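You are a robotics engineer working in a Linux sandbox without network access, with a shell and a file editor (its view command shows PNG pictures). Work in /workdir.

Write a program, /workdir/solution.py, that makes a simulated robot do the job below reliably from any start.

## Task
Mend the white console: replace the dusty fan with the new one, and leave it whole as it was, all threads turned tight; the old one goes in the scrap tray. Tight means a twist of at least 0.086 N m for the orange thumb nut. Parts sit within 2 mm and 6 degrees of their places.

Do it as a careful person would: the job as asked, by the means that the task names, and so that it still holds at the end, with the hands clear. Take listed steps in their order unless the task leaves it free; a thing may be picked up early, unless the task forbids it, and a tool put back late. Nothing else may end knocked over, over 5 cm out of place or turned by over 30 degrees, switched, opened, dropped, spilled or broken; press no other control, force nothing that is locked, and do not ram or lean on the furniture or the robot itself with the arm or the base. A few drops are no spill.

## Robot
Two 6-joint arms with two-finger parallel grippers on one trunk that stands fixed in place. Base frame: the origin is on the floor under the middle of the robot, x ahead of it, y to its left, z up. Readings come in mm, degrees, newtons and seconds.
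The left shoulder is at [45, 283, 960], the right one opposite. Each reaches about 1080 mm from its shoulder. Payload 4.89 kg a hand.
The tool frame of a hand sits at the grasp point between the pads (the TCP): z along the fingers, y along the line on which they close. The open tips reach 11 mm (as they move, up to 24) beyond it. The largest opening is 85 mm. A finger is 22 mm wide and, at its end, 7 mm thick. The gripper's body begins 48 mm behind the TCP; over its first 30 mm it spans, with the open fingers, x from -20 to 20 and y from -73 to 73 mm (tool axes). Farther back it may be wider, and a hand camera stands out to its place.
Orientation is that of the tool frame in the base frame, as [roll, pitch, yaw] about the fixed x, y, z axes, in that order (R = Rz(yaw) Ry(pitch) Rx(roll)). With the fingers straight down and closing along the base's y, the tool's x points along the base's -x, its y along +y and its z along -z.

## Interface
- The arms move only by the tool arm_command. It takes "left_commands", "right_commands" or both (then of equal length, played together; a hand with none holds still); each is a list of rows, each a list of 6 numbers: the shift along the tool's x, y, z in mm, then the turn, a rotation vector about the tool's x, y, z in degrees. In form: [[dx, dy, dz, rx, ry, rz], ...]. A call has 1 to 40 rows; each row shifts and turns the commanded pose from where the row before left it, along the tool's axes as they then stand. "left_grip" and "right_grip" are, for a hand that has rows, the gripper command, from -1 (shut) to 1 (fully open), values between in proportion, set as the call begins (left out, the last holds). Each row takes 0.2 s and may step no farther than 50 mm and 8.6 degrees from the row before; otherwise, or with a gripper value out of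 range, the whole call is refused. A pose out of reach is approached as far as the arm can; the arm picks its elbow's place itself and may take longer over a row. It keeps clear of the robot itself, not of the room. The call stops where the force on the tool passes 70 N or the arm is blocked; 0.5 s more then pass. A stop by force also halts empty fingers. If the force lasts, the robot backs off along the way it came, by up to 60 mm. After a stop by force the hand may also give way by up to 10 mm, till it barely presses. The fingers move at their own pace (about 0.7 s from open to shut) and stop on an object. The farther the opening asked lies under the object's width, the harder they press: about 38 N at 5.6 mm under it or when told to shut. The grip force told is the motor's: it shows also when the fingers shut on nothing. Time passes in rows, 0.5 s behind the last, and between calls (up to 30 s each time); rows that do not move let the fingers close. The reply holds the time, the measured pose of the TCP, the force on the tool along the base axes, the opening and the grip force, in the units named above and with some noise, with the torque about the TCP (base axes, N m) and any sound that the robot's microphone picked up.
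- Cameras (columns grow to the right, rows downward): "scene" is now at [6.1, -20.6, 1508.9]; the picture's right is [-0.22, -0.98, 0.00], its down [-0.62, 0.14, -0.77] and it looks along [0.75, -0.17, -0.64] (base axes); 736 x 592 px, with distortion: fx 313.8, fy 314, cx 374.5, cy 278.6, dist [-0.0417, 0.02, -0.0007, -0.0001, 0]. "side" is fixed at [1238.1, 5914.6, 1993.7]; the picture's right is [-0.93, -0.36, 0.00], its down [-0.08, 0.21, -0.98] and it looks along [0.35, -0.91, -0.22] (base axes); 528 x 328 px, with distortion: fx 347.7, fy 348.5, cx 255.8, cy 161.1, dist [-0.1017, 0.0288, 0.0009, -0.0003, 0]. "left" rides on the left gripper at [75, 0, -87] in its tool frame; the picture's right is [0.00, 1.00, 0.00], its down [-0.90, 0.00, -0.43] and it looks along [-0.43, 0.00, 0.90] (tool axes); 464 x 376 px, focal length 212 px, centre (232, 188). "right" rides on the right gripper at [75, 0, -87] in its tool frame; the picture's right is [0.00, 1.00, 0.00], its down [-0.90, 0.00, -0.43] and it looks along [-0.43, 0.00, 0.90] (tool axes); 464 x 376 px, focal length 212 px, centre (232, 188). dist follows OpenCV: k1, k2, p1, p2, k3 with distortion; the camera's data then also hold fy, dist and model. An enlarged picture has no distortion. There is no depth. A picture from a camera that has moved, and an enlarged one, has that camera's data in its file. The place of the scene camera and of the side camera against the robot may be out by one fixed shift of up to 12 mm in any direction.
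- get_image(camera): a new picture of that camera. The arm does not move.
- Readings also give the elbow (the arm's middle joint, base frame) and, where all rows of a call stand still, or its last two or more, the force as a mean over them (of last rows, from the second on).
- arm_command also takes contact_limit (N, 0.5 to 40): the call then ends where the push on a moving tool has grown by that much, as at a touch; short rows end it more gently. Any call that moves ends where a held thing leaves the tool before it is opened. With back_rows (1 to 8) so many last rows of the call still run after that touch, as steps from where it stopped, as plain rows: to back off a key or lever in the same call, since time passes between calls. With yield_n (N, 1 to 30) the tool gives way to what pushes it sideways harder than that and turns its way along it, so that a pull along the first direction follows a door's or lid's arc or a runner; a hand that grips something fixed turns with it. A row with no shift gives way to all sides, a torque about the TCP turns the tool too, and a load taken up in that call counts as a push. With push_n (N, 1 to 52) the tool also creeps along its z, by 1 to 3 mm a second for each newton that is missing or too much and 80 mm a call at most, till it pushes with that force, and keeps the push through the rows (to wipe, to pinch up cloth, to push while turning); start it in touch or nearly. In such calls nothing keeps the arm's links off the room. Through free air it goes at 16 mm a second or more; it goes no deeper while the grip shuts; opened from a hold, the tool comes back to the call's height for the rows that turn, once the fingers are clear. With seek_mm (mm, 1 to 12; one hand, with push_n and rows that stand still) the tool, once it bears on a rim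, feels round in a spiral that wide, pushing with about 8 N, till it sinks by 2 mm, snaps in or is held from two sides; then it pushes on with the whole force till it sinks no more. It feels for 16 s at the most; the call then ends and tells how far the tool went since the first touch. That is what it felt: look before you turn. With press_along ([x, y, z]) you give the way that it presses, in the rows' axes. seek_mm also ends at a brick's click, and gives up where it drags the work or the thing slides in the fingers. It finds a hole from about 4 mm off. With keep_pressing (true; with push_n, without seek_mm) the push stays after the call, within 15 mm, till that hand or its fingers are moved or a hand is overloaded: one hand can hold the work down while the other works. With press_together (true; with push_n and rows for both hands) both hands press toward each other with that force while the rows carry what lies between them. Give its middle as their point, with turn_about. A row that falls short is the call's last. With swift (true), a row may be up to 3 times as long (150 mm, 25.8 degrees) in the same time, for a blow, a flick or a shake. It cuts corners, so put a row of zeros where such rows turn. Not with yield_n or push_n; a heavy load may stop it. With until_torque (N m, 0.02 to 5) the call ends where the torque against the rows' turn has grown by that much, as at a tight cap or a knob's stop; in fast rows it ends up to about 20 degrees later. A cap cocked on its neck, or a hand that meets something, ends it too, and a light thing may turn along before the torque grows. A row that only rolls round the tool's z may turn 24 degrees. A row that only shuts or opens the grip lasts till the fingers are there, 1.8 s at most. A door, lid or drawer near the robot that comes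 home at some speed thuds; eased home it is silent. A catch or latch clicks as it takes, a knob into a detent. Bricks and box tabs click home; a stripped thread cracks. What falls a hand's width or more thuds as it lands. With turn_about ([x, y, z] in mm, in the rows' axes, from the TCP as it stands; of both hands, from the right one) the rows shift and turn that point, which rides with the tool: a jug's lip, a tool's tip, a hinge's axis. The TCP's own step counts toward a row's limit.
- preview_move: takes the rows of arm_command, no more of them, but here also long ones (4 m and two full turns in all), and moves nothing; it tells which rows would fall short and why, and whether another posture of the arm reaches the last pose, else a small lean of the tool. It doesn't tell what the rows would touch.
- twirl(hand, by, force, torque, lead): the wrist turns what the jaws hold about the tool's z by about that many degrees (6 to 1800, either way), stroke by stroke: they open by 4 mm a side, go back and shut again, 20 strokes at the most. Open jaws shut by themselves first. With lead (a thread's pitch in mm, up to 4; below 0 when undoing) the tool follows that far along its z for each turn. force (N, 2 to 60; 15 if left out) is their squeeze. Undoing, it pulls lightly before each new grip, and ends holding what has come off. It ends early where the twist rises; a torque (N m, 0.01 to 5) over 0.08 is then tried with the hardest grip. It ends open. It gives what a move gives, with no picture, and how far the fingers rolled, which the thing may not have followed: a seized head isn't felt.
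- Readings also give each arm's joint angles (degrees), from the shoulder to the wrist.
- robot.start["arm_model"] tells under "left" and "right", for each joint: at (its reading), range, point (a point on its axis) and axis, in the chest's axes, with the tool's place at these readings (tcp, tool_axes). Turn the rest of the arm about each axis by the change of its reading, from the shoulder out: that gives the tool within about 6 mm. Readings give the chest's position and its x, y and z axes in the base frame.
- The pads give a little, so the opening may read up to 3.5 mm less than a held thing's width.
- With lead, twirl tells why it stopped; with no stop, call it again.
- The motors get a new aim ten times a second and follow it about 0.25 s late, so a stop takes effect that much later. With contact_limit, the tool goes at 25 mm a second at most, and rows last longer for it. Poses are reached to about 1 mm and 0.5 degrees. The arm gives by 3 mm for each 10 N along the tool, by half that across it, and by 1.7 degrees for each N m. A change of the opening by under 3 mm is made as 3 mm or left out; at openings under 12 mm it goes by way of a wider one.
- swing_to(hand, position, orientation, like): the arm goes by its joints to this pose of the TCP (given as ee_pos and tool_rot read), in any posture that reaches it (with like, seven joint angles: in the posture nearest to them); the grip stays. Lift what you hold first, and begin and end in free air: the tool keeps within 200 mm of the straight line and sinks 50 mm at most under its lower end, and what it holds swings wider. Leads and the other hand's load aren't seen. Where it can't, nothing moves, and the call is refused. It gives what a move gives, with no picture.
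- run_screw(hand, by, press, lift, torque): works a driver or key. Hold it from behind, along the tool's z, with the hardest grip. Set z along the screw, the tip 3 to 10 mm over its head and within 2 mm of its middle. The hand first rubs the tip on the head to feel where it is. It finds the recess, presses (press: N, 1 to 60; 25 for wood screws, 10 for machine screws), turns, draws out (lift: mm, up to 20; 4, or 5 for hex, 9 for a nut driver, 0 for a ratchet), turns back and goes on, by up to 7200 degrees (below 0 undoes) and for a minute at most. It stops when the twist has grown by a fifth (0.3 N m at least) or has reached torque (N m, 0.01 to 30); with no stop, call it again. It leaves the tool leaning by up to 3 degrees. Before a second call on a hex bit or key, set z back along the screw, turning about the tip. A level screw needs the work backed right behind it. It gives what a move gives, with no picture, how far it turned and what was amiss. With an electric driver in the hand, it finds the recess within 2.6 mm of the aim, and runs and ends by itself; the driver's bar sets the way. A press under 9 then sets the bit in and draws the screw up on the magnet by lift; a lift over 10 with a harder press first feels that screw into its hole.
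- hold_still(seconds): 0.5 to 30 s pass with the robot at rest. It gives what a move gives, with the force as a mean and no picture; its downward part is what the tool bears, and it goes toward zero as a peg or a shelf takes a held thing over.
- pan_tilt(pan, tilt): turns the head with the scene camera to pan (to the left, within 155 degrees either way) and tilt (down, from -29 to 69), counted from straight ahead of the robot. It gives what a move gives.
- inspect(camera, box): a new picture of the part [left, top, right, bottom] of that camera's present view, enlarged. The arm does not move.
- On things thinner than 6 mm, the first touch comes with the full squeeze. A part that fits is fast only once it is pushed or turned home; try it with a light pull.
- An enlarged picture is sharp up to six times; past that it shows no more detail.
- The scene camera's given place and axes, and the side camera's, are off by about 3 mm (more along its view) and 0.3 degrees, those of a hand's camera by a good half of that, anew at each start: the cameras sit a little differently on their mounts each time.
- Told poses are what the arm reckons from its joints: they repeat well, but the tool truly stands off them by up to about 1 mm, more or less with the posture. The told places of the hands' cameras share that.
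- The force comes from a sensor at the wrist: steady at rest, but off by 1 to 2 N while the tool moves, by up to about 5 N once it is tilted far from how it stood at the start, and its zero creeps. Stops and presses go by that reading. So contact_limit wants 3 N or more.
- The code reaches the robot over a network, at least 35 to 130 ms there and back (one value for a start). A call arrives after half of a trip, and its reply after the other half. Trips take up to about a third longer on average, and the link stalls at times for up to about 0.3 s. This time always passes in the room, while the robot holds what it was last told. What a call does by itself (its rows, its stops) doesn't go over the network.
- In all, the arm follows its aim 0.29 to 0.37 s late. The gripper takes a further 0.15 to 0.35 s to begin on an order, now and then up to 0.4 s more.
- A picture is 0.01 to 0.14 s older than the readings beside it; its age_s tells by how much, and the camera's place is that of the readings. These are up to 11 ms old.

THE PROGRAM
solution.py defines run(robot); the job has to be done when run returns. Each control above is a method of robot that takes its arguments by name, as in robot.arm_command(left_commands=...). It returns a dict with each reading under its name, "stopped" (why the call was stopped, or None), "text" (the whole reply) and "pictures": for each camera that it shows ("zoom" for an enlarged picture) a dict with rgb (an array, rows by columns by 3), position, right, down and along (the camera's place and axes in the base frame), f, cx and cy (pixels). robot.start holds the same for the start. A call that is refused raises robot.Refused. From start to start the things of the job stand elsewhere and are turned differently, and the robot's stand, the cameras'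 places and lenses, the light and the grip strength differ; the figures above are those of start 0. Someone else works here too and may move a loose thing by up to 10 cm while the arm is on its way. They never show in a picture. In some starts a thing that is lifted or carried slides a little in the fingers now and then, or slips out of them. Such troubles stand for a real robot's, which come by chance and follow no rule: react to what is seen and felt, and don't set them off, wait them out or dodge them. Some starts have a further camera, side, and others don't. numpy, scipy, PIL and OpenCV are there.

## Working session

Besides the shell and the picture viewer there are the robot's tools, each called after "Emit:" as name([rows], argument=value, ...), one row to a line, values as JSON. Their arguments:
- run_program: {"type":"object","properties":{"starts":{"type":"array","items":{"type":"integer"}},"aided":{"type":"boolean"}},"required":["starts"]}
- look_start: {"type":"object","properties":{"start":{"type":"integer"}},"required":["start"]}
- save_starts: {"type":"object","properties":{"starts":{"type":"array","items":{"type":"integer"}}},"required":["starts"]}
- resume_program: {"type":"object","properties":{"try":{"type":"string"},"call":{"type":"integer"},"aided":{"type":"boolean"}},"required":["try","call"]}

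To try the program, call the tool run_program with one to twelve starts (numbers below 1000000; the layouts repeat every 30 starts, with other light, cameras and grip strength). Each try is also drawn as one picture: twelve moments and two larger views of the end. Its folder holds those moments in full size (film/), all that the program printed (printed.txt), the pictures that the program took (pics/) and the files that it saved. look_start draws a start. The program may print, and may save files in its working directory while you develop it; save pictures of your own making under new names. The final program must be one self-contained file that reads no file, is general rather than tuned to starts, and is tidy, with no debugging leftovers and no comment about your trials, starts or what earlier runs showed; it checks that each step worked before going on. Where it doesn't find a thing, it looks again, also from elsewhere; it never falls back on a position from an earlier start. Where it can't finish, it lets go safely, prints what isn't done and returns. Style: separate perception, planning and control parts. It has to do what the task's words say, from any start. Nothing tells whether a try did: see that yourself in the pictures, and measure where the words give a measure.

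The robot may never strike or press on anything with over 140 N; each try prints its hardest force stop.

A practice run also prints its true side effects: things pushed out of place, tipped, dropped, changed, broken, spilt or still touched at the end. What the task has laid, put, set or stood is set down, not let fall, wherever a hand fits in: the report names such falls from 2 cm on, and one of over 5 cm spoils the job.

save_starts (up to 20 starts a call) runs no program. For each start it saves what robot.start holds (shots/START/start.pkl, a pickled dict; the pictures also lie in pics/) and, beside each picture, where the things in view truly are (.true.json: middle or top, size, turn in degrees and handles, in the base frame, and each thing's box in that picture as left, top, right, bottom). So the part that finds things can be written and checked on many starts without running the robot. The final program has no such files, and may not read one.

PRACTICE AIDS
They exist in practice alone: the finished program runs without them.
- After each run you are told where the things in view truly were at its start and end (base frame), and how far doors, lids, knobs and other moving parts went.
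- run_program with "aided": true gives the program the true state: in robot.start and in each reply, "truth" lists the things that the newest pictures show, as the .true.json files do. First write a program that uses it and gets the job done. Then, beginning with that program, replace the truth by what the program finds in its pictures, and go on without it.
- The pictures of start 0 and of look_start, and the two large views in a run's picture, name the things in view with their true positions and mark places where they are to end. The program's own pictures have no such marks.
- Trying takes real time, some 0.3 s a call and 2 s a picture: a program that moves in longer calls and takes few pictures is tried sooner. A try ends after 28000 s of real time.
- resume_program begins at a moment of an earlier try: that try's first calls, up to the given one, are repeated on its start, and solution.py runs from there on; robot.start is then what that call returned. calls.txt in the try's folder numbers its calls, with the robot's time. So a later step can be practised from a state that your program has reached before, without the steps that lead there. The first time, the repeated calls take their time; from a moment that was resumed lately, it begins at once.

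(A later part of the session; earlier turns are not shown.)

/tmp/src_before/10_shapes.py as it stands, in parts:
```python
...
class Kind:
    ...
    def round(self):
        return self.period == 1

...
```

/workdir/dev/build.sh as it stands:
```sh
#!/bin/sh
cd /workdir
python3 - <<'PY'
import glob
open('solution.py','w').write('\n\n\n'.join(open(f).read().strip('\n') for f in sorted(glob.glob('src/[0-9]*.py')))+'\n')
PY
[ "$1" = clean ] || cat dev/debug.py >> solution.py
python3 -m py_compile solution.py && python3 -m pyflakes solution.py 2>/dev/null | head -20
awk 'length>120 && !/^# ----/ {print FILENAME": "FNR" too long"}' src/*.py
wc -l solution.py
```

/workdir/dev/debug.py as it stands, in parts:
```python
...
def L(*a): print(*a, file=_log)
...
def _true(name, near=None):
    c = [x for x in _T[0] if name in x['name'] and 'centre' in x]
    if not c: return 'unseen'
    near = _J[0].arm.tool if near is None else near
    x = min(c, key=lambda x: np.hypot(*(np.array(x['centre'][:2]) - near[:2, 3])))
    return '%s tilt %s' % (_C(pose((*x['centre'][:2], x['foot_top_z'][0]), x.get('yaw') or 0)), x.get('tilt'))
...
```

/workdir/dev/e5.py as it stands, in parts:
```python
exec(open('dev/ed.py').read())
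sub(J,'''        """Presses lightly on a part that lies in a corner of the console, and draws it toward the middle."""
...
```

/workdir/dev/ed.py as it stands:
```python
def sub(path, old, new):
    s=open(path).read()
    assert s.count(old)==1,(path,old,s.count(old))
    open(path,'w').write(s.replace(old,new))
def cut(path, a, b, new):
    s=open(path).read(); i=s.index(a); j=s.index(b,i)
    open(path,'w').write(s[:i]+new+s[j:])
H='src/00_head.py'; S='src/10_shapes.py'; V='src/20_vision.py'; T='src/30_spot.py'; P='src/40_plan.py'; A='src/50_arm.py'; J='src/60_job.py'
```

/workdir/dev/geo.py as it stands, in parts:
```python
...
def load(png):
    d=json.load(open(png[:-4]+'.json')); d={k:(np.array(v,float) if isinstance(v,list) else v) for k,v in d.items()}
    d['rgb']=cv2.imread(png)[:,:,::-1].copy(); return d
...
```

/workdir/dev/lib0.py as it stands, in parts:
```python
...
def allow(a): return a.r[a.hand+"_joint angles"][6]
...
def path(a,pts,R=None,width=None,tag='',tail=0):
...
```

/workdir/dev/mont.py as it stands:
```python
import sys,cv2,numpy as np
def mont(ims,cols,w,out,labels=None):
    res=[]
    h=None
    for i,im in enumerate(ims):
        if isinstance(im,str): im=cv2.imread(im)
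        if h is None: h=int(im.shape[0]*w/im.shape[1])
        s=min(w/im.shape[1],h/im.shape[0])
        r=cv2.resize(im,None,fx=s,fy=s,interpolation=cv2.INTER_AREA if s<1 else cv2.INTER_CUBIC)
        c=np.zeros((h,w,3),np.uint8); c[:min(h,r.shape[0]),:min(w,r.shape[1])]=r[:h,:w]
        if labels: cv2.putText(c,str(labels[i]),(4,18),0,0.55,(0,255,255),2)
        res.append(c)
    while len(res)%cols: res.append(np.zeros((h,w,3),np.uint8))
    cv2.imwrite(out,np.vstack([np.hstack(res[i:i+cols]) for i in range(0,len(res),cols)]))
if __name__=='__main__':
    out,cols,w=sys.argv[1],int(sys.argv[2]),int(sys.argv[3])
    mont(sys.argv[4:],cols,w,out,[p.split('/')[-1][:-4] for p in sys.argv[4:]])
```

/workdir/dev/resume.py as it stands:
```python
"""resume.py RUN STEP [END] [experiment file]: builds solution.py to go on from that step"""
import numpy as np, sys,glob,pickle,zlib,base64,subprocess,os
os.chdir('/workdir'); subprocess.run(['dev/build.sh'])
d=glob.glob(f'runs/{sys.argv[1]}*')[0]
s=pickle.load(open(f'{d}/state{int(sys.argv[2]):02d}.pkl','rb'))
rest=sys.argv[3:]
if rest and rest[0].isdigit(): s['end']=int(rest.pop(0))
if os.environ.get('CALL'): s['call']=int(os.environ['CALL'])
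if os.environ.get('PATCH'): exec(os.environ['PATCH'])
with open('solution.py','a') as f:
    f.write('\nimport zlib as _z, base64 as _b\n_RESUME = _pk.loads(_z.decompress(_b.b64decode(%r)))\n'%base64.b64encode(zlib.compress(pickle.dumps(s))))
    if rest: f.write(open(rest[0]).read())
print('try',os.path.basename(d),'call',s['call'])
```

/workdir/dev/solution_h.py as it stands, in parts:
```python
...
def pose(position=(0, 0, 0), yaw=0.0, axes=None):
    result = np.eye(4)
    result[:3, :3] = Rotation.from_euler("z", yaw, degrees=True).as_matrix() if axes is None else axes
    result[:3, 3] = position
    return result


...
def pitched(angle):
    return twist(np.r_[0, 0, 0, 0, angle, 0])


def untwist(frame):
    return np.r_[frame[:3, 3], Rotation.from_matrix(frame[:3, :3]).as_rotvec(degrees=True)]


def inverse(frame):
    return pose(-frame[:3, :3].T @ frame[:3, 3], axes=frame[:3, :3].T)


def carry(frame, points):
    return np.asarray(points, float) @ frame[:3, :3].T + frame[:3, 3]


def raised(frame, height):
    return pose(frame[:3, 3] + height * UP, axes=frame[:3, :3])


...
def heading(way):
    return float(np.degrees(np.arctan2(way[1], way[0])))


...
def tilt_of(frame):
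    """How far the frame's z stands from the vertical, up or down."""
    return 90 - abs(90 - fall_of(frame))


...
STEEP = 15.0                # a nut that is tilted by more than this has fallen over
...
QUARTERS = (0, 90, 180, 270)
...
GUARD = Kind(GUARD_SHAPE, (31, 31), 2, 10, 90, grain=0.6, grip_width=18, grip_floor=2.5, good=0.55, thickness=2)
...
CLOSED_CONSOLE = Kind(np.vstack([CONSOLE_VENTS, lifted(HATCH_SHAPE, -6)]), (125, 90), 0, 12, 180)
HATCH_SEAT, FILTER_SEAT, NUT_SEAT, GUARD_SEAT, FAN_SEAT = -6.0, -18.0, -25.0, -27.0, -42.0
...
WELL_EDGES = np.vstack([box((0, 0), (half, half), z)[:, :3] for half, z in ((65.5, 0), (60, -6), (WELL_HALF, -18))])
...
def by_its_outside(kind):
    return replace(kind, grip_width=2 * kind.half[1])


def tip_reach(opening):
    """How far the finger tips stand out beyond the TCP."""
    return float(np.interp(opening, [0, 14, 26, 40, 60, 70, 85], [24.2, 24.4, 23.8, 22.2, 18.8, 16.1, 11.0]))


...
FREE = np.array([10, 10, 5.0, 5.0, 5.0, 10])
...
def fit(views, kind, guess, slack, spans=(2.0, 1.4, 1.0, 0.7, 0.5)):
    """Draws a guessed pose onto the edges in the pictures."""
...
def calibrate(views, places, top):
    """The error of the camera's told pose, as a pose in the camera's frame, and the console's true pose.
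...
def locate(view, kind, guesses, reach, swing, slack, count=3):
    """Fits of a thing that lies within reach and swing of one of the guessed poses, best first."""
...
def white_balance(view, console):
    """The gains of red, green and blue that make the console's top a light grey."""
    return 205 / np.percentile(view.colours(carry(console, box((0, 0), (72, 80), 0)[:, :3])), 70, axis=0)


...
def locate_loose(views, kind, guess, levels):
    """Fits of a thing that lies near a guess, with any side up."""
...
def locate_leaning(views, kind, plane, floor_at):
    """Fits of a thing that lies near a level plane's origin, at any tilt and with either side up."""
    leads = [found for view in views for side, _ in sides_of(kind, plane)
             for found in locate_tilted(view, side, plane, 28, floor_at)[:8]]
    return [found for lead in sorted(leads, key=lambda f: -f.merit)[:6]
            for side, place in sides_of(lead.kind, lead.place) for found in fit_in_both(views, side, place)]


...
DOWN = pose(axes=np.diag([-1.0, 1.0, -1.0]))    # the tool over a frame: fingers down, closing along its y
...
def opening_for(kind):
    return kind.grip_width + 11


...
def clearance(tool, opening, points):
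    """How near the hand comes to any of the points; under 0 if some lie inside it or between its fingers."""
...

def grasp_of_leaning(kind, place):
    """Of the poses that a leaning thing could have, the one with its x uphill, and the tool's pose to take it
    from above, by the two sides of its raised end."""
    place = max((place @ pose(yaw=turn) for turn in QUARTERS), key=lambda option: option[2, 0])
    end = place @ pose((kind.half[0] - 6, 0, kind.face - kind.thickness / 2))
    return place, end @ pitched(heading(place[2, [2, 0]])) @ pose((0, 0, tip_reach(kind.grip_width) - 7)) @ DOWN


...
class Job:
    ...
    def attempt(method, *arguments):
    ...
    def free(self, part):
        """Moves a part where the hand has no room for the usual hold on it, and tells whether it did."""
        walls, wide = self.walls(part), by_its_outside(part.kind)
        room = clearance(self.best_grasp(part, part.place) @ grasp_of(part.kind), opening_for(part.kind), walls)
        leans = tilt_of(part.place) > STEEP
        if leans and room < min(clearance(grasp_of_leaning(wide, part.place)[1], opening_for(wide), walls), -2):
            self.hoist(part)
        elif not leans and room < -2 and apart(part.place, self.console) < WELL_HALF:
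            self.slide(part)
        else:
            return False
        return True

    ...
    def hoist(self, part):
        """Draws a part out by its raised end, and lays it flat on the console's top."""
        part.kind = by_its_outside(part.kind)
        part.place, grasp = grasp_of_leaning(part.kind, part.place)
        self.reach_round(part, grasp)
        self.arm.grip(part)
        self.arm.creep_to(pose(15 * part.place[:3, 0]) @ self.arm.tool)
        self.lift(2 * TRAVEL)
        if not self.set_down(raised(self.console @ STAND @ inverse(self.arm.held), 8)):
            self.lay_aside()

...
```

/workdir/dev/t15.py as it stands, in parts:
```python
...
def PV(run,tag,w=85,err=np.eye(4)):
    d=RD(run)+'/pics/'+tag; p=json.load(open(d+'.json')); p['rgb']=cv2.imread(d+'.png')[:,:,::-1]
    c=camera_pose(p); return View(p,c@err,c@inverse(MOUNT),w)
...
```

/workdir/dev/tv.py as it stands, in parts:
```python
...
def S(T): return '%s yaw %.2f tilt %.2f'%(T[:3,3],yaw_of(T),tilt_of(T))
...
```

```bash
cd /workdir; cat dev/mk119.py; ls -t dev/ex | head; ls -d runs/07*; grep -n "grip_slack" src/*.py; sed -n '/^def tip_reach/,/^def /p' src/*.py; sed -n '/^def locate_loose/,/^def /p;/^def locate_leaning/,/^def /p;/^def locate_in_both/,/^def /p;/^def sides_of/,/^def /p' src/*.py; nproc
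```

```text
import sys,zlib,base64,subprocess; __name__='x'
exec(open('dev/t15.py').read())
run='069_start119'
con,g=pickle.load(open('dev/g119.pkl','rb'))
vs=[PV(run,t) for t in ('014_right','018_right')]
print([S(inverse(con)@v.tool@DOWN) for v in vs])
places=[locate(v,CLOSED_CONSOLE,[raised(con,h) for h in (-4,-2,0,2,4)],12,4,FREE,count=2)[0].place for v in vs]
err,con=calibrate(vs,places,817.8); print(untwist(err),S(con))
bal=white_balance(PV(run,'005_right'),con); print(bal)
s=pickle.load(open('runs/061_start113/state10.pkl','rb')) if os.path.exists('runs/061_start113/state10.pkl') else None
print(s and (s['step'],s['kinds'],[(p['seated'],p['dropped']) for p in s['parts']]))
s['console']=con; s['spots']={}; s['arm'].update(camera_error=err,balance=bal)
for i,p in enumerate(s['parts']):
    if i in (0,1,3,5,6,7): p['place']=None; p['seated']=False
s['parts'][2].update(place=con@pose((-9,-20,20)),dropped=True,seated=False)
s['parts'][4].update(place=con@s['parts'][4]['seat'],seated=True)
s['parts'][5]['seat']=pose((-25,-25,NUT_SEAT)); s['parts'][6]['seat']=pose((25,25,NUT_SEAT))
s['load']=None; s['step']=9
os.makedirs('runs/x119',exist_ok=True); pickle.dump(s,open('runs/x119/state09.pkl','wb'))
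wedge3.py
wedge2.py
wedge.py
shoulder.py
nearbase.py
hemmed.py
misread.py
nutflip.py
nutside.py
nutgap.py
runs/070_start115
runs/071_start119
runs/072_start115
runs/073_start115
runs/074_start119
runs/075_start119
runs/076_start119
runs/077_start119
runs/078_start126
runs/078_start127
runs/078_start128
runs/078_start129
runs/078_start130
runs/078_start131
runs/078_start132
runs/078_start133
runs/078_start134
runs/078_start135
runs/078_start136
runs/078_start137
src/10_shapes.py:69:    grip_slack: float = 2.5             # how far short of that they may stop
src/10_shapes.py:132:FAN = Kind(FAN_SHAPE, (30, 30), 15, 15, 90, grain=0.8, grip_width=60, grip_floor=3, grip_slack=6, good=0.55,
src/60_job.py:311:        if (inverse(self.arm.tool) @ grasp)[2, 3] > part.kind.grip_slack:
def tip_reach(opening):
    """How far the finger tips stand out beyond the TCP."""
    return float(np.interp(opening, [0, 14, 26, 40, 60, 70, 85], [24.2, 24.4, 23.8, 22.2, 18.8, 16.1, 11.0]))


def gripper_boxes(opening):
def sides_of(kind, place):
    """The kinds as which a thing may lie, with either side up, each with its pose for the face to stay in place."""
    sides = next((pair for pair in RIGHTED.items() if any(side.shape is kind.shape for side in pair)), (kind,))
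    return [(side, place @ pose((0, 0, kind.face - side.face))) for side in sides]


def by_its_outside(kind):
def locate_in_both(views, kind, guess, levels):
    """Fits of a thing that lies about at a guess, on which two pictures from different places agree, best first."""
    swing, slack = (0, LYING) if kind.is_nut else (10, TILTED)
    guesses = poses_near(kind, guess, levels)
    leads = [found.place for view in views for found in locate(view, kind, guesses, 14, swing, slack, count=2)[:8]]
    return sorted((found for lead in leads for found in fit_in_both(views, kind, lead)), key=lambda f: -f.merit)


def locate_held(view, kind, guess):
def locate_loose(views, kind, guess, levels):
    """Fits of a thing that lies near a guess, with any side up."""
    if kind.is_nut:
        return locate_nut(views, guess, levels)
    fits = []
    for side, place in sides_of(kind, guess):
        leads = locate_in_both(views, side, place, levels)
        fits += leads + [found for lead in leads[:4] for other, there in sides_of(side, lead.place) if other is not side
                         for found in fit_in_both(views, other, there)]
    return fits


def locate_leaning(views, kind, plane, floor_at):
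def locate_leaning(views, kind, plane, floor_at):
    """Fits of a thing that lies near a level plane's origin, at any tilt and with either side up."""
    leads = [found for view in views for side, _ in sides_of(kind, plane)
             for found in locate_tilted(view, side, plane, 28, floor_at)[:8]]
    return [found for lead in sorted(leads, key=lambda f: -f.merit)[:6]
            for side, place in sides_of(lead.kind, lead.place) for found in fit_in_both(views, side, place)]


@dataclass(eq=False)
class Part:
    """One thing of the job."""
    name: str
    kind: Kind
    colour: object          # a test that the colours at the marks pass
    marks: np.ndarray
    seat: np.ndarray = None     # its pose in the console
    rim: float = 0.0            # the height over the seat at which it meets what guides it
    push: float = 10.0          # the force in N that takes it home
    place: np.ndarray = None    # where it was last seen, laid or held
    seated: bool = False
    dropped: bool = False

    def has_colour(self, view, place):
        colours = view.colours(carry(place, self.marks[:, :3]))
        return len(colours) > 0 and self.colour(colours).mean() > 0.5

    def best_of(self, view, fits):
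        """The first of the fits that is good and has the right colour, or None."""
        return next((f for f in fits if f.merit >= self.kind.good and self.has_colour(view, f.place)), None)


class Ground:
    """A map, in the console's frame, of where the mat and the bench are seen to be bare."""
    HALF, GRAIN = 700.0, 4.0
    FRONT, BACK = -190.0, 120.0     # the bench is used no farther than this from the console's middle line

    def __init__(self):
        steps = np.arange(-self.HALF, self.HALF + 1, self.GRAIN)
        self.xy = np.stack(np.meshgrid(steps, steps), -1)
        self.bare = {level: np.zeros(self.xy.shape[:2], bool) for level in (BOARD_TOP, BENCH_TOP)}

    def plain(self, view, console, level):
        """The colours at a level, and where they are near, in sight and without an edge but a shadow's soft one."""
        image, seen = view.from_above(raised(console, level), self.HALF, self.GRAIN / 2)
        sharp, soft = (cv2.GaussianBlur(16 * np.sqrt(image), (0, 0), blur) for blur in (1.2, 4.0))
        slopes = [np.hypot(*np.gradient(picture, axis=(0, 1))).max(-1) for picture in (sharp, sharp - soft)]
        near = np.linalg.norm(carry(inverse(console), view.camera[:3, 3])[:2] - self.xy, axis=-1) < 400
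        smooth = (seen & ((slopes[0] < 3) | (slopes[1] < 1.8))).astype(np.uint8)
        return (sharp[::2, ::2] / 16) ** 2, cv2.erode(smooth, np.ones((2, 2)))[::2, ::2] * near

    def add(self, view, console):
        view = view.behind(*view.screens, (console, CONSOLE_BODY))
        colours, plain = self.plain(view, console, BOARD_TOP)
        self.bare[BOARD_TOP] |= cv2.morphologyEx(plain * is_blue(colours), cv2.MORPH_OPEN, np.ones((5, 5))) > 0
        colours, plain = self.plain(view, console, BENCH_TOP)
        pale = plain * is_grey(colours) * (colours.mean(-1) > 60) * (self.xy[..., 1] < self.BACK)
        _, patches = cv2.connectedComponents(cv2.morphologyEx(pale, cv2.MORPH_OPEN, np.ones((5, 5))))
        known = (cv2.dilate(self.bare[BOARD_TOP].astype(np.uint8), np.ones((15, 15))) > 0) | self.bare[BENCH_TOP]
        beside_mat = np.bincount(patches[known], minlength=patches.max() + 1)
        self.bare[BENCH_TOP] |= (patches > 0) & (beside_mat[patches] > 20)


# ======================================================================================================
# Planning
# ======================================================================================================

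DOWN = pose(axes=np.diag([-1.0, 1.0, -1.0]))    # the tool over a frame: fingers down, closing along its y
TRAVEL = 50.0           # the TCP's height over the console's top on its way from place to place
OVERVIEW = 160.0        # the same for pictures of the whole mat
WIDE_OPEN = 85.0
WRIST_STOP = 168.0      # the last joint is used up to this far either way
THREAD_PITCH = 0.7
REST = (400.0, 640.0, 1150.0)       # where the left hand waits
SHOULDER = pose((190, 318, 0))      # the left shoulder then stands out to here, at the right hand's height
SHOULDER_ROOM = 105.0               # the hand and its camera have to stay this far from it


class Reach:
    """What an arm reaches with the fingers pointing down, more or less."""
    LINKS, WRIST, SIDE_STEP, HAND, CAMERA = 817.0, 100.0, 134.0, 242.0, 75.0
    NEAREST = 240.0     # any nearer to its foot, the hand would meet the robot

    def __init__(self, start, side):
        self.foot = np.array(start["chest position"]) + np.array(start["arm_model"][side]["point"][0])

    def outward(self, frame):
        way = (frame[:3, 3] - self.foot) * [1, 1, 0]
        return way / np.linalg.norm(way)

    def bearing(self, tool):
        """The angle of the first joint."""
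        x, y, _ = carry(tool, (0, 0, -self.HAND)) - self.foot
        side_step = np.sign(self.foot[1]) * min(self.SIDE_STEP / np.hypot(x, y), 1)
        return float(np.degrees(np.arctan2(y, x) + np.arcsin(side_step)))

    def roll(self, tool):
        """The angle of the last joint."""
        return wrap(self.bearing(tool) - yaw_of(tool @ DOWN))

    def strain(self, tool):
        """A cost that keeps the last joint away from its stops, and the camera away from the left shoulder."""
        camera = tool @ pose((self.CAMERA, 0, 0))
        return max(abs(self.roll(tool)) - (WRIST_STOP - 20), 0) + max(SHOULDER_ROOM - apart(camera, SHOULDER), 0)

    def spare(self, tool):
        """How much farther out the hand could go."""
        wrist = carry(tool, (0, 0, -self.HAND)) - self.foot
        lean = np.arctan2(tool[:3, 2] @ pose(yaw=self.bearing(tool))[:3, 0], -tool[2, 2])
        level = np.sqrt(max(self.LINKS ** 2 - (wrist[2] - self.WRIST * np.sin(lean)) ** 2, 0))
        return float(np.hypot(level + self.WRIST * np.cos(lean), self.SIDE_STEP) - np.hypot(*wrist[:2]))

    def drawn_in(self, tool, spare=8.0):
        """The pose, brought as much nearer as the arm needs, and no nearer to the robot than it can come."""
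        too_near = self.NEAREST - np.linalg.norm((tool[:3, 3] - self.foot)[:2])
        tool = pose(self.outward(tool) * max(min(self.spare(tool) - spare, 0), too_near)) @ tool
        too_near = max((SHOULDER_ROOM + self.CAMERA) / apart(tool, SHOULDER) - 1, 0)
        return pose(too_near * (tool - SHOULDER)[:3, 3] * [1, 1, 0]) @ tool

    def leaned(self, tool, pivot, most=36.0, sideways=1.0):
        """The pose, leaned back about a point by as much as the arm needs, up to a limit.

        With sideways under 1, it leans less about its x, so that both fingers stay about equally far ahead.
        """
        axis = tool[:3, :3] @ (tool[:3, :3].T @ np.cross(self.outward(tool), UP) * [sideways, 1, 0])
        for angle in range(int(most) + 1):
            turn = twist(np.r_[0, 0, 0, axis / np.linalg.norm(axis) * angle])
            leaning = pose(pivot) @ turn @ pose(-pivot) @ tool
            if self.spare(leaning) >= 6:
                break
        return leaning


def opening_for(kind):
2
```

```bash
cd /workdir && cat > dev/t22.py <<'E'
__name__='x'
exec(open('dev/t15.py').read())
run='078_start134'
C=pose((711,-110,818),-45)
walls=carry(C,WELL_EDGES)
for tags in (('295_zoom','297_zoom'),('306_zoom','308_zoom')):
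  vs=[PV(run,t,85) for t in tags]
  g=pose((756.95,-131.24,799.23),135.28)
  g=fit(vs,GUARD,sorted(locate_leaning(vs,GUARD,pose((755,-130,788),-45),lambda p:(818+FAN_SEAT,818)),key=lambda f:(f.kind is not GUARD,-f.merit))[0].place,FREE).place
  fs=sorted(locate_loose(vs,GUARD,g,818+np.array([-78,-68,-64,-27,-17,0.])),key=lambda f:-f.merit)
  for f in fs[:3]:
    k=f.kind; wide=by_its_outside(k); gr=grasp_of_leaning(wide,f.place)[1]
    print(k.face,round(f.merit,2),S(inverse(C)@f.place),'hoist',clearance(gr,opening_for(wide),walls), S(inverse(C)@gr), tip_reach(62),tip_reach(73))
E
timeout 100 python3 dev/t22.py
```

```text
2 0.73 [ 47.57  17.9  -19.12] yaw 90.35 tilt 54.19 hoist -2.0802150697667976 [61.38 17.98 13.  ] yaw -179.65 tilt 0.01 18.26 15.080000000000002
2 0.73 [ 47.57  17.89 -19.12] yaw 90.35 tilt 54.19 hoist -2.078485934257248 [61.38 17.98 13.  ] yaw -179.65 tilt 0.00 18.26 15.080000000000002
2 0.73 [ 47.57  17.9  -19.12] yaw 90.35 tilt 54.19 hoist -2.0795795424274566 [61.38 17.98 13.  ] yaw -179.65 tilt 0.01 18.26 15.080000000000002
2 0.74 [ 47.51  17.47 -18.77] yaw 90.28 tilt 54.20 hoist -1.7369630912654266 [61.33 17.55 13.35] yaw -179.72 tilt 0.02 18.26 15.080000000000002
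2 0.74 [ 47.51  17.47 -18.77] yaw 90.28 tilt 54.20 hoist -1.7372683417700792 [61.33 17.54 13.35] yaw -179.72 tilt 0.02 18.26 15.080000000000002
2 0.74 [ 47.51  17.47 -18.77] yaw 90.28 tilt 54.20 hoist -1.7370397353910967 [61.33 17.54 13.35] yaw -179.72 tilt 0.02 18.26 15.080000000000002
```

```bash
cd /workdir && python3 - <<'E'
exec(open('dev/ed.py').read())
sub(P,'''def grasp_of_leaning(kind, place):
    """Of the poses that a leaning thing could have, the one with its x uphill, and the tool's pose to take it
    from above, by the two sides of its raised end."""
    place = max((place @ pose(yaw=turn) for turn in QUARTERS), key=lambda option: option[2, 0])
    end = place @ pose((kind.half[0] - 6, 0, kind.face - kind.thickness / 2))
    return place, end @ pitched(heading(place[2, [2, 0]])) @ pose((0, 0, tip_reach(kind.grip_width) - 7)) @ DOWN
''','''def grasp_of_leaning(kind, place, walls):
    """Of the poses that a leaning thing could have, the one with its x uphill, and the tool's pose to take it
    from above, by the two sides of its raised end: as deep and as near that end as the walls allow."""
    def tool(back, depth):
        return end @ pose((-back, 0, tip_reach(kind.grip_width) - depth)) @ DOWN

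    def merit(back, depth):
        room = min(clearance(tool(back, depth), opening, walls) for opening in (kind.grip_width, opening_for(kind)))
        return min(room, 0.5) + 0.1 * depth - 0.1 * back

    place = max((place @ pose(yaw=turn) for turn in QUARTERS), key=lambda option: option[2, 0])
    end = place @ pose((kind.half[0] - 6, 0, kind.face - kind.thickness / 2)) @ pitched(heading(place[2, [2, 0]]))
    return place, tool(*max(product((0, 4, 8), (7, 4, 1.5)), key=lambda option: merit(*option)))
''')
sub(S,"return replace(kind, grip_width=2 * kind.half[1])","return replace(kind, grip_width=2 * kind.half[1], grip_slack=6)")
sub(J,'''        leans = tilt_of(part.place) > STEEP
        if leans and room < min(clearance(grasp_of_leaning(wide, part.place)[1], opening_for(wide), walls), -2):
''','''        room_at_end = clearance(grasp_of_leaning(wide, part.place, walls)[1], opening_for(wide), walls)
        leans = tilt_of(part.place) > STEEP
        if leans and room < min(room_at_end, -2):
''')
sub(J,"grasp_of_leaning(part.kind, part.place)","grasp_of_leaning(part.kind, part.place, self.walls(part))")
E
sed -i 's/grasp_of_leaning(wide,f.place)/grasp_of_leaning(wide,f.place,walls)/' dev/t22.py; dev/build.sh; timeout 100 python3 dev/t22.py; ls runs/078_start134/pics | grep png | head -14; sed -n 205,222p runs/078_start134/calls.txt; cat dev/ex/wedge.py; head -12 runs/071_start119/log.txt | cut -c1-200; grep -n "^def pitched" -A4 src/*.py
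```

```text
2081 solution.py
2 0.73 [ 47.57  17.9  -19.12] yaw 90.35 tilt 54.19 hoist 3.4194771435344755 [61.38 17.98 18.5 ] yaw -179.65 tilt 0.01 18.26 15.080000000000002
2 0.73 [ 47.57  17.89 -19.12] yaw 90.35 tilt 54.19 hoist 3.421258589262873 [61.38 17.98 18.5 ] yaw -179.65 tilt 0.00 18.26 15.080000000000002
2 0.73 [ 47.57  17.9  -19.12] yaw 90.35 tilt 54.19 hoist 3.420139606265746 [61.38 17.98 18.5 ] yaw -179.65 tilt 0.01 18.26 15.080000000000002
2 0.74 [ 47.51  17.47 -18.77] yaw 90.28 tilt 54.20 hoist 3.7621769917450756 [61.33 17.55 18.85] yaw -179.72 tilt 0.02 18.26 15.080000000000002
2 0.74 [ 47.51  17.47 -18.77] yaw 90.28 tilt 54.20 hoist 3.761877416381747 [61.33 17.55 18.85] yaw -179.72 tilt 0.02 18.26 15.080000000000002
2 0.74 [ 47.51  17.47 -18.77] yaw 90.28 tilt 54.20 hoist 3.7621079977505296 [61.33 17.55 18.85] yaw -179.72 tilt 0.02 18.26 15.080000000000002
000_left.png
000_right.png
000_scene.png
000_side.png
005_right.png
015_right.png
018_right.png
021_right.png
024_right.png
026_right.png
029_right.png
040_zoom.png
049_right.png
060_zoom.png
205 444.7 s get_image
206 452.2 s arm_command
207 452.3 s inspect
208 453.9 s arm_command
209 454.0 s inspect
210 465.3 s arm_command
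211 466.8 s arm_command
212 467.0 s inspect
213 468.5 s arm_command
214 468.6 s inspect
215 479.8 s arm_command
216 482.1 s arm_command
217 482.2 s inspect
218 483.8 s arm_command
219 483.9 s inspect
220 496.0 s arm_command
221 497.6 s arm_command
222 497.7 s inspect
def _drop(job, part, u, v, moving=0):
    """let go of the part at (u, v) of the console, from the carry height"""
    arm = job.arm
    if arm.load and tilt_of(arm.held) > 8: job.attempt(job.lay_aside); print('    laid', _true(_TN[part.name]))
    job.attempt(job.take, part)
    at = job.console @ pose((u, v, 0))
    if moving:
        job.hover(at @ pose((-moving * 110, 0, 0)))
        rows = rows_between(arm.tool, pose(job.console[:3, 0] * moving * 150) @ arm.tool)
        try: arm.play(rows, opening=part.kind.grip_width + 25)
        except Mishap: pass
    else:
        job.carry_over(at); arm.play([STILL] * 3, opening=part.kind.grip_width + 20)
    arm.load = None; part.place = arm.tool @ arm.held; part.dropped = True; part.seated = False
    arm.play([STILL] * 5, opening=85); arm.look()
    t = _t[0]; c = _calls[0]; n = _n[0]
    print('DROP', part.name, u, v, moving, '->', _true(_TN[part.name])); L('DROP', part.name, u, v, _true(_TN[part.name]))
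    job.attempt(job.take, part)
    ok = part.kind is NUT or job.measure_held()
    print('    back in %.0fs, %d calls, views %d-%d' % (_t[0] - t, _calls[0] - c, n, _n[0]), ok, untwist(grasp_of(part.kind) @ arm.held), _true(_TN[part.name]))

def _EXPERIMENT(job):
    def case(part, *a):
        try: _drop(job, part, *a)
        except Unfinished as e:
            print('    FAILED', e, _true(_TN[part.name])); return False
        return True
    job.attempt(job.take, job.guard); print('guard back', _t[0], _calls[0], _n[0])
    for a in [(-19, 0), (20, -20)]:
        if not case(job.guard, *a): return
    job.attempt(job.lay_aside)
    for a in [(18, -18), (-20, 0), (17, 17), (0, 28)]:
        if not case(job.new_fan, *a): return
    job.attempt(job.put_in, job.new_fan)
STEP 9 call 217
put_in guard t0 #217
take guard t0 #217
find guard t0 #217
  #218 t466  n3 {'t_grip': 1.0} [ -9.13 -19.9  159.63] y-0.05 t0.28 j58 F [0.2, 0.4, -0.2] Tz -0.01 w 85.1 0.1 
      TRUE new fan [  0.29   0.31 -41.8 ] y179.85 t0.08 tilt 0 {}
      TRUE fan hatch [255.45 -36.48 -67.88] y-0.15 t0.08 tilt 0 {}
      TRUE white console [ -0.43  -0.44 -67.8 ] y-0.15 t0.08 tilt 0 {}
      TRUE scrap tray [-214.43   95.6   -67.82] y-0.15 t0.08 tilt 0 {}
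      TRUE fan guard [ -8.99 -32.92 -50.75] y-0.15 t0.08 tilt 128 {}
  #219 view 1
    fit v1 GUARD [-16.56 -33.04   1.36] y0.14 t4.40 vs guess [ 29.63 -13.52  79.31  -4.13   1.27   0.19] q [0.49, 0.42, 0.42, 0.42] seen 1.00 1.7s
src/00_head.py:37:def pitched(angle):
src/00_head.py-38-    return twist(np.r_[0, 0, 0, 0, angle, 0])
src/00_head.py-39-
src/00_head.py-40-
src/00_head.py-41-def untwist(frame):
--
src/40_plan.py:161:def pitched_grasp(foot, pitch):
src/40_plan.py-162-    """The tool's pose to hold a nut that lies on a frame, pitched about its y, with the tips' corners clear of it."""
src/40_plan.py-163-    height = max(3, 1 + 11 * abs(np.sin(np.radians(pitch))))
src/40_plan.py-164-    return raised(foot, height) @ pitched(pitch) @ pose((0, 0, tip_reach(NUT.grip_width))) @ DOWN
src/40_plan.py-165-
```

```bash
cd /workdir && cat > dev/mk134.py <<'E'
__name__='x'
exec(open('dev/t15.py').read())
run='078_start134'
con=pose((711,-110,818),-45)
vs=[PV(run,t) for t in ('015_right','018_right')]
print([S(inverse(con)@v.tool@DOWN) for v in vs])
places=[locate(v,CLOSED_CONSOLE,[raised(con,h) for h in (-4,-2,0,2,4)],12,4,FREE,count=2)[0].place for v in vs]
err,con=calibrate(vs,places,817.8); print(untwist(err),S(con))
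bal=white_balance(PV(run,'005_right'),con); print(bal)
s=pickle.load(open('runs/x119/state09.pkl','rb'))
s['console']=con; s['arm'].update(camera_error=err,balance=bal)
s['parts'][2].update(place=con@pose((45,15,20)),dropped=True,seated=False)
s['parts'][4].update(place=con@s['parts'][4]['seat'],seated=True)
os.makedirs('runs/x134',exist_ok=True); pickle.dump(s,open('runs/x134/state09.pkl','wb'))
E
python3 dev/mk134.py && cat > dev/ex/lean.py <<'E'

def _EXPERIMENT(job):
    job.attempt(job.put_in, job.guard); print('guard in', _t[0], _calls[0], _n[0], _true('fan guard'))
E
CALL=204 python3 dev/resume.py x134 9 dev/ex/lean.py
```

```text
['[-0.45  1.99 62.81] yaw -179.85 tilt 0.27', '[-0.65  3.75 62.49] yaw 0.37 tilt 0.18']
[-0.27 -2.04  2.18 -0.17 -0.09 -0.04] [ 710.82 -108.96  817.8 ] yaw -44.85 tilt 0.10
[1.21 1.17 1.13]
2081 solution.py
try x134 call 204
```

Emit:
resume_program(try="078_start134", call=204, aided=true)

```text
start 134: the program ran to its end; ended at 662 s after 91 calls; force stops 0; side effects: none; picture: runs/079_start134/film.png
truly, at the start (base frame, mm): new fan middle [511.0, -3.0, 757.0], turned -22.0 degrees; fan hatch middle [711.0, -110.0, 821.0], turned -45.0 degrees; scrap top [626.0, 110.0, 754.0], turned -45.0 degrees; scrap tray middle [626.0, 110.0, 762.0], turned -45.0 degrees; white console middle [711.0, -110.0, 784.0], turned -45.0 degrees; yellow small plug middle [534.0, 252.0, 749.0], turned 135.0 degrees; blue flat plug middle [512.0, 285.0, 749.0], turned 135.0 degrees; purple small plug middle [478.0, 304.0, 749.0], turned 135.0 degrees; console work board middle [732.0, -88.0, 749.0], turned -45.0 degrees; red flat plug middle [457.0, 337.0, 749.0], turned 135.0 degrees; yellow lead middle [633.0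, 352.0, 747.0]; green small plug middle [423.0, 357.0, 749.0], turned 135.0 degrees; blue lead middle [614.0, 386.0, 747.0]; purple lead middle [578.0, 404.0, 747.0]; lead mat middle [582.0, 408.0, 742.0], turned -45.0 degrees; red lead middle [559.0, 438.0, 747.0]
truly, at the end (base frame, mm): new fan middle [711.0, -110.0, 783.0], turned -45.0 degrees; fan guard middle [710.0, -110.0, 796.0], turned -45.0 degrees; dust filter middle [360.0, 145.0, 747.0], turned -45.0 degrees; orange thumb nut middle [440.0, 49.0, 755.0], turned -70.0 degrees; orange thumb nut middle [499.0, 90.0, 755.0], turned -70.0 degrees; fan hatch middle [873.0, -315.0, 759.0], turned -45.0 degrees; dusty fan middle [626.0, 112.0, 761.0], turned -45.0 degrees; scrap top [626.0, 110.0, 754.0], turned -45.0 degrees; white console middle [711.0, -110.0, 784.0], turned -45.0 degrees; console work board middle [732.0, -88.0, 749.0], turned -45.0 degrees; scrap tray middle [626.0, 110.0, 762.0], turned -45.0 degrees; console leaflet middle [934.0, 138.0, 873.0], turned -55.0 degrees
guard in 658.7 293 27 [  0.07  -1.52 -26.87] y-0.17 t0.13 tilt 0
The new fan is in, the console is closed, and the dusty fan lies in the scrap tray.
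time 661.8 calls 295 views 27
```

```bash
cd /workdir; dev/build.sh clean; md5sum solution.py dev/solution_h.py; diff dev/solution_h.py solution.py; grep -n "hoist\|!!\|^find\|^put_in\|^close_on\|^set_down" runs/079_start134/log.txt | cut -c1-150; for d in runs/078_start*; do stat -c '%y %n' $d/solution.py $d/film.png | cut -c12-19,36- | tr '\n' ' '; echo; done
```

```text
1955 solution.py
6bec3f9ad93efe1729de0bbd260fa0a2  solution.py
4a7ed9ab1544edcc87b1a4d18a8a2e96  dev/solution_h.py
267c267
<     return replace(kind, grip_width=2 * kind.half[1])
---
>     return replace(kind, grip_width=2 * kind.half[1], grip_slack=6)
999c999
< def grasp_of_leaning(kind, place):
---
> def grasp_of_leaning(kind, place, walls):
1001c1001,1008
<     from above, by the two sides of its raised end."""
---
>     from above, by the two sides of its raised end: as deep and as near that end as the walls allow."""
>     def tool(back, depth):
>         return end @ pose((-back, 0, tip_reach(kind.grip_width) - depth)) @ DOWN
> 
>     def merit(back, depth):
>         room = min(clearance(tool(back, depth), opening, walls) for opening in (kind.grip_width, opening_for(kind)))
>         return min(room, 0.5) + 0.1 * depth - 0.1 * back
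> 
1003,1004c1010,1011
<     end = place @ pose((kind.half[0] - 6, 0, kind.face - kind.thickness / 2))
<     return place, end @ pitched(heading(place[2, [2, 0]])) @ pose((0, 0, tip_reach(kind.grip_width) - 7)) @ DOWN
---
>     end = place @ pose((kind.half[0] - 6, 0, kind.face - kind.thickness / 2)) @ pitched(heading(place[2, [2, 0]]))
>     return place, tool(*max(product((0, 4, 8), (7, 4, 1.5)), key=lambda option: merit(*option)))
1664a1672
>         room_at_end = clearance(grasp_of_leaning(wide, part.place, walls)[1], opening_for(wide), walls)
1666c1674
<         if leans and room < min(clearance(grasp_of_leaning(wide, part.place)[1], opening_for(wide), walls), -2):
---
>         if leans and room < min(room_at_end, -2):
1686c1694
<         part.place, grasp = grasp_of_leaning(part.kind, part.place)
---
>         part.place, grasp = grasp_of_leaning(part.kind, part.place, self.walls(part))
1:put_in guard t0 #204
3:find guard t0 #204
108:hoist guard t583 #254
122:set_down  t605 #262
132:find guard t619 #267
144:close_on guard t627 #273
04:22:56 runs/078_start126/solution.py 00:00:00 runs/078_start126/film.png 
04:23:55 runs/078_start127/solution.py 00:00:00 runs/078_start127/film.png 
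04:23:55 runs/078_start128/solution.py 00:00:00 runs/078_start128/film.png 
04:21:54 runs/078_start129/solution.py 00:00:00 runs/078_start129/film.png 
04:22:50 runs/078_start130/solution.py 00:00:00 runs/078_start130/film.png 
04:21:53 runs/078_start131/solution.py 00:00:00 runs/078_start131/film.png 
04:21:52 runs/078_start132/solution.py 00:00:00 runs/078_start132/film.png 
04:22:45 runs/078_start133/solution.py 00:00:00 runs/078_start133/film.png 
04:23:46 runs/078_start134/solution.py 00:00:00 runs/078_start134/film.png 
04:21:52 runs/078_start135/solution.py 00:00:00 runs/078_start135/film.png 
04:22:53 runs/078_start136/solution.py 00:00:00 runs/078_start136/film.png 
04:23:49 runs/078_start137/solution.py 00:00:00 runs/078_start137/film.png 
```

```bash
cd /workdir && python3 - <<'E'
exec(open('dev/ed.py').read())
sub(J,'''        room_at_end = clearance(grasp_of_leaning(wide, part.place, walls)[1], opening_for(wide), walls)
        leans = tilt_of(part.place) > STEEP
        if leans and room < min(room_at_end, -2):
''','''        leans = tilt_of(part.place) > STEEP
        if leans and room < min(clearance(grasp_of_leaning(wide, part.place, walls)[1], opening_for(wide), walls), -2):
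''')
E
dev/build.sh clean; diff dev/solution_h.py solution.py; grep -n "truth\|debug\|open(\|pickle\|_RESUME" solution.py
cat > dev/t23.py <<'E'
import pickle, importlib.util, numpy as np, glob
def load(p,n):
    s=importlib.util.spec_from_file_location(n,p); m=importlib.util.module_from_spec(s); import sys; sys.modules[n]=m; s.loader.exec_module(m); return m
new,old=load('solution.py','new'),load('dev/solution_h.py','old')
start=pickle.load(open(sorted(glob.glob('shots/*/start.pkl'))[0],'rb'))
class R: start=start
con,g=pickle.load(open('dev/g119.pkl','rb'))
c134=new.pose((711,-110,818),-45)
cases=[('119',con,g if isinstance(g,np.ndarray) else g.place,'UPTURNED_GUARD'),
       ('134',c134,c134@new.pose((47.5,17.5,-18.8))@new.pitched(-54.2),'GUARD'),
       ('flat guard',c134,c134@new.pose((-200,0,-68)),'GUARD'),('flat fan',c134,c134@new.pose((-200,0,-68),20),'FAN')]
for name,c,place,kind in cases:
    for m in (old,new):
        job=m.Job(R); job.console=c; part=job.guard if 'GUARD' in kind else job.new_fan
        part.kind,part.place,part.seated=getattr(m,kind),place,False
        did=[]; job.hoist=lambda p:did.append('hoist'); job.slide=lambda p:did.append('slide')
        job.free(part); w=m.by_its_outside(part.kind); walls=job.walls(part)
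        t=(m.grasp_of_leaning(w,place,walls) if m is new else m.grasp_of_leaning(w,place))[1]
        print(name,m.__name__,did,np.round((m.inverse(c)@t)[:3,3],1),round(m.clearance(t,m.opening_for(w),walls),1))
E
python3 dev/t23.py
python3 - <<'E'
import sys,glob,cv2,os
sys.path.insert(0,'dev')
from mont import mont
ims=[];L=[]
for d in sorted(glob.glob('runs/078_start*')):
    if '134' in d: continue
    fs=sorted(glob.glob(d+'/pics/*_right.png'))
    for k in ((-7,-5) if '129' in d else (-4,)):
        ims.append(cv2.imread(fs[k])); L.append(d[9:]+' '+os.path.basename(fs[k]))
mont(ims,4,400,'dev/t.png',L)
E
```

```text
1954 solution.py
267c267
<     return replace(kind, grip_width=2 * kind.half[1])
---
>     return replace(kind, grip_width=2 * kind.half[1], grip_slack=6)
999c999
< def grasp_of_leaning(kind, place):
---
> def grasp_of_leaning(kind, place, walls):
1001c1001,1008
<     from above, by the two sides of its raised end."""
---
>     from above, by the two sides of its raised end: as deep and as near that end as the walls allow."""
>     def tool(back, depth):
>         return end @ pose((-back, 0, tip_reach(kind.grip_width) - depth)) @ DOWN
> 
>     def merit(back, depth):
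>         room = min(clearance(tool(back, depth), opening, walls) for opening in (kind.grip_width, opening_for(kind)))
>         return min(room, 0.5) + 0.1 * depth - 0.1 * back
> 
1003,1004c1010,1011
<     end = place @ pose((kind.half[0] - 6, 0, kind.face - kind.thickness / 2))
<     return place, end @ pitched(heading(place[2, [2, 0]])) @ pose((0, 0, tip_reach(kind.grip_width) - 7)) @ DOWN
---
>     end = place @ pose((kind.half[0] - 6, 0, kind.face - kind.thickness / 2)) @ pitched(heading(place[2, [2, 0]]))
>     return place, tool(*max(product((0, 4, 8), (7, 4, 1.5)), key=lambda option: merit(*option)))
1666c1673
<         if leans and room < min(clearance(grasp_of_leaning(wide, part.place)[1], opening_for(wide), walls), -2):
---
>         if leans and room < min(clearance(grasp_of_leaning(wide, part.place, walls)[1], opening_for(wide), walls), -2):
1686c1693
<         part.place, grasp = grasp_of_leaning(part.kind, part.place)
---
>         part.place, grasp = grasp_of_leaning(part.kind, part.place, self.walls(part))
119 old ['hoist'] [ -9.8 -20.2   9.9] 5.8
119 new ['hoist'] [ -9.8 -20.2   9.9] 5.8
134 old ['hoist'] [61.3 17.5 13.3] -1.8
134 new ['hoist'] [61.3 17.5 18.8] 3.7
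flat guard old [] [-175.     0.   -55.7] 21.0
flat guard new [] [-175.     0.   -55.7] 21.0
flat fan old [] [-177.4    8.2  -48.7] 8.8
flat fan new [] [-177.4    8.2  -48.7] 8.8
```

View /workdir/dev/t.png

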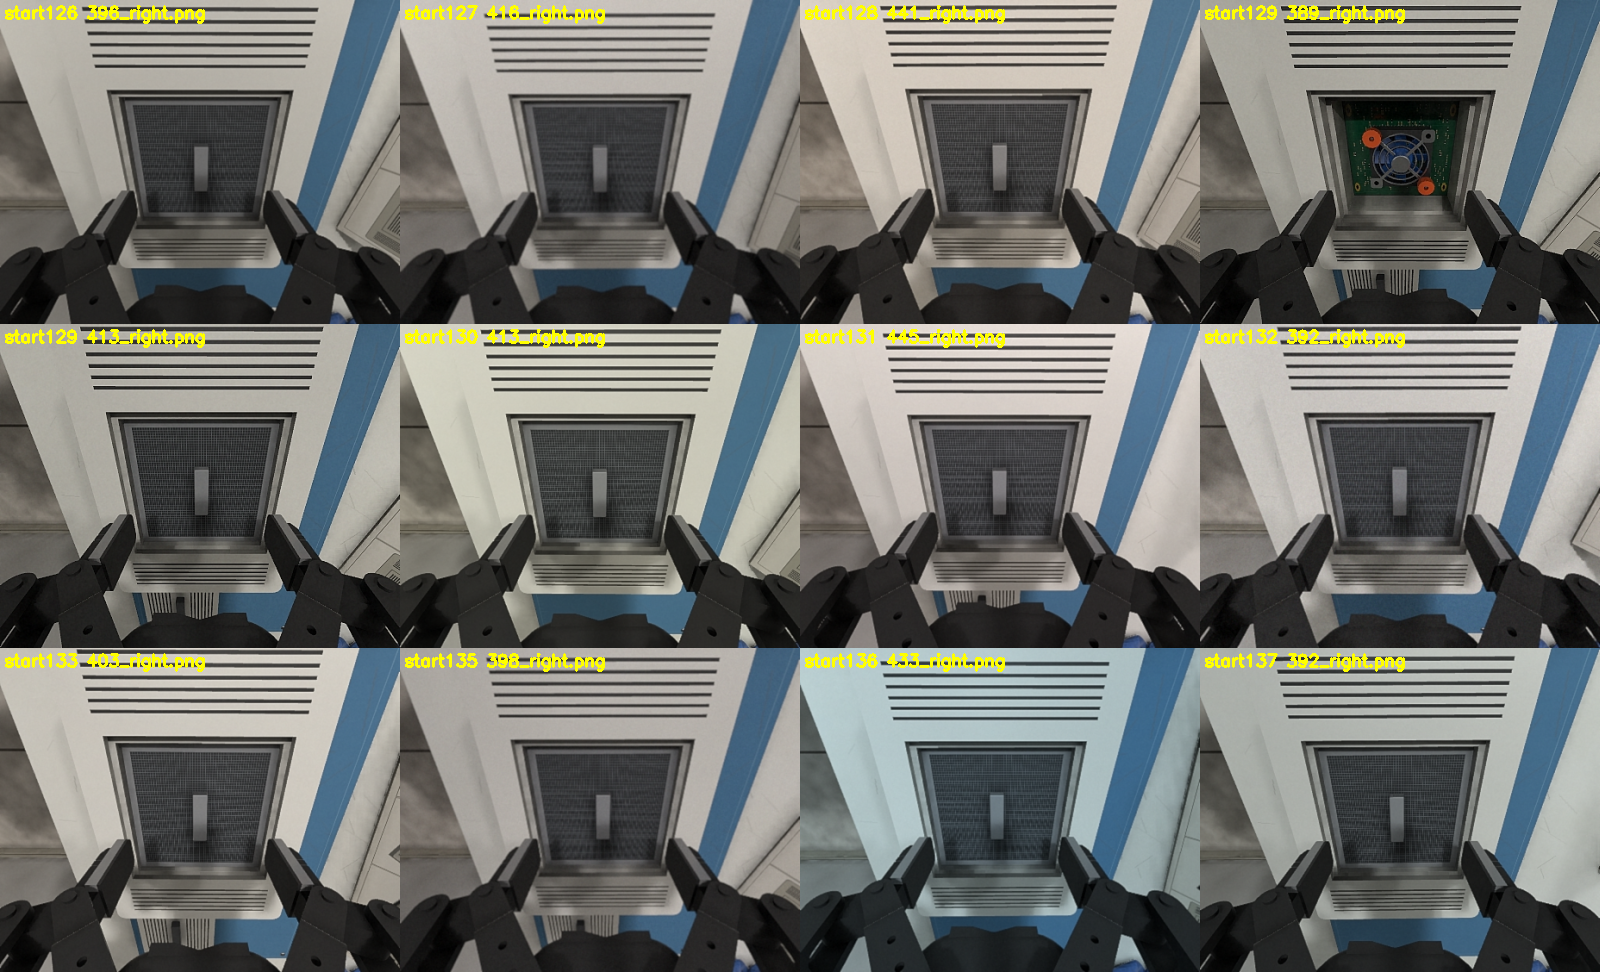

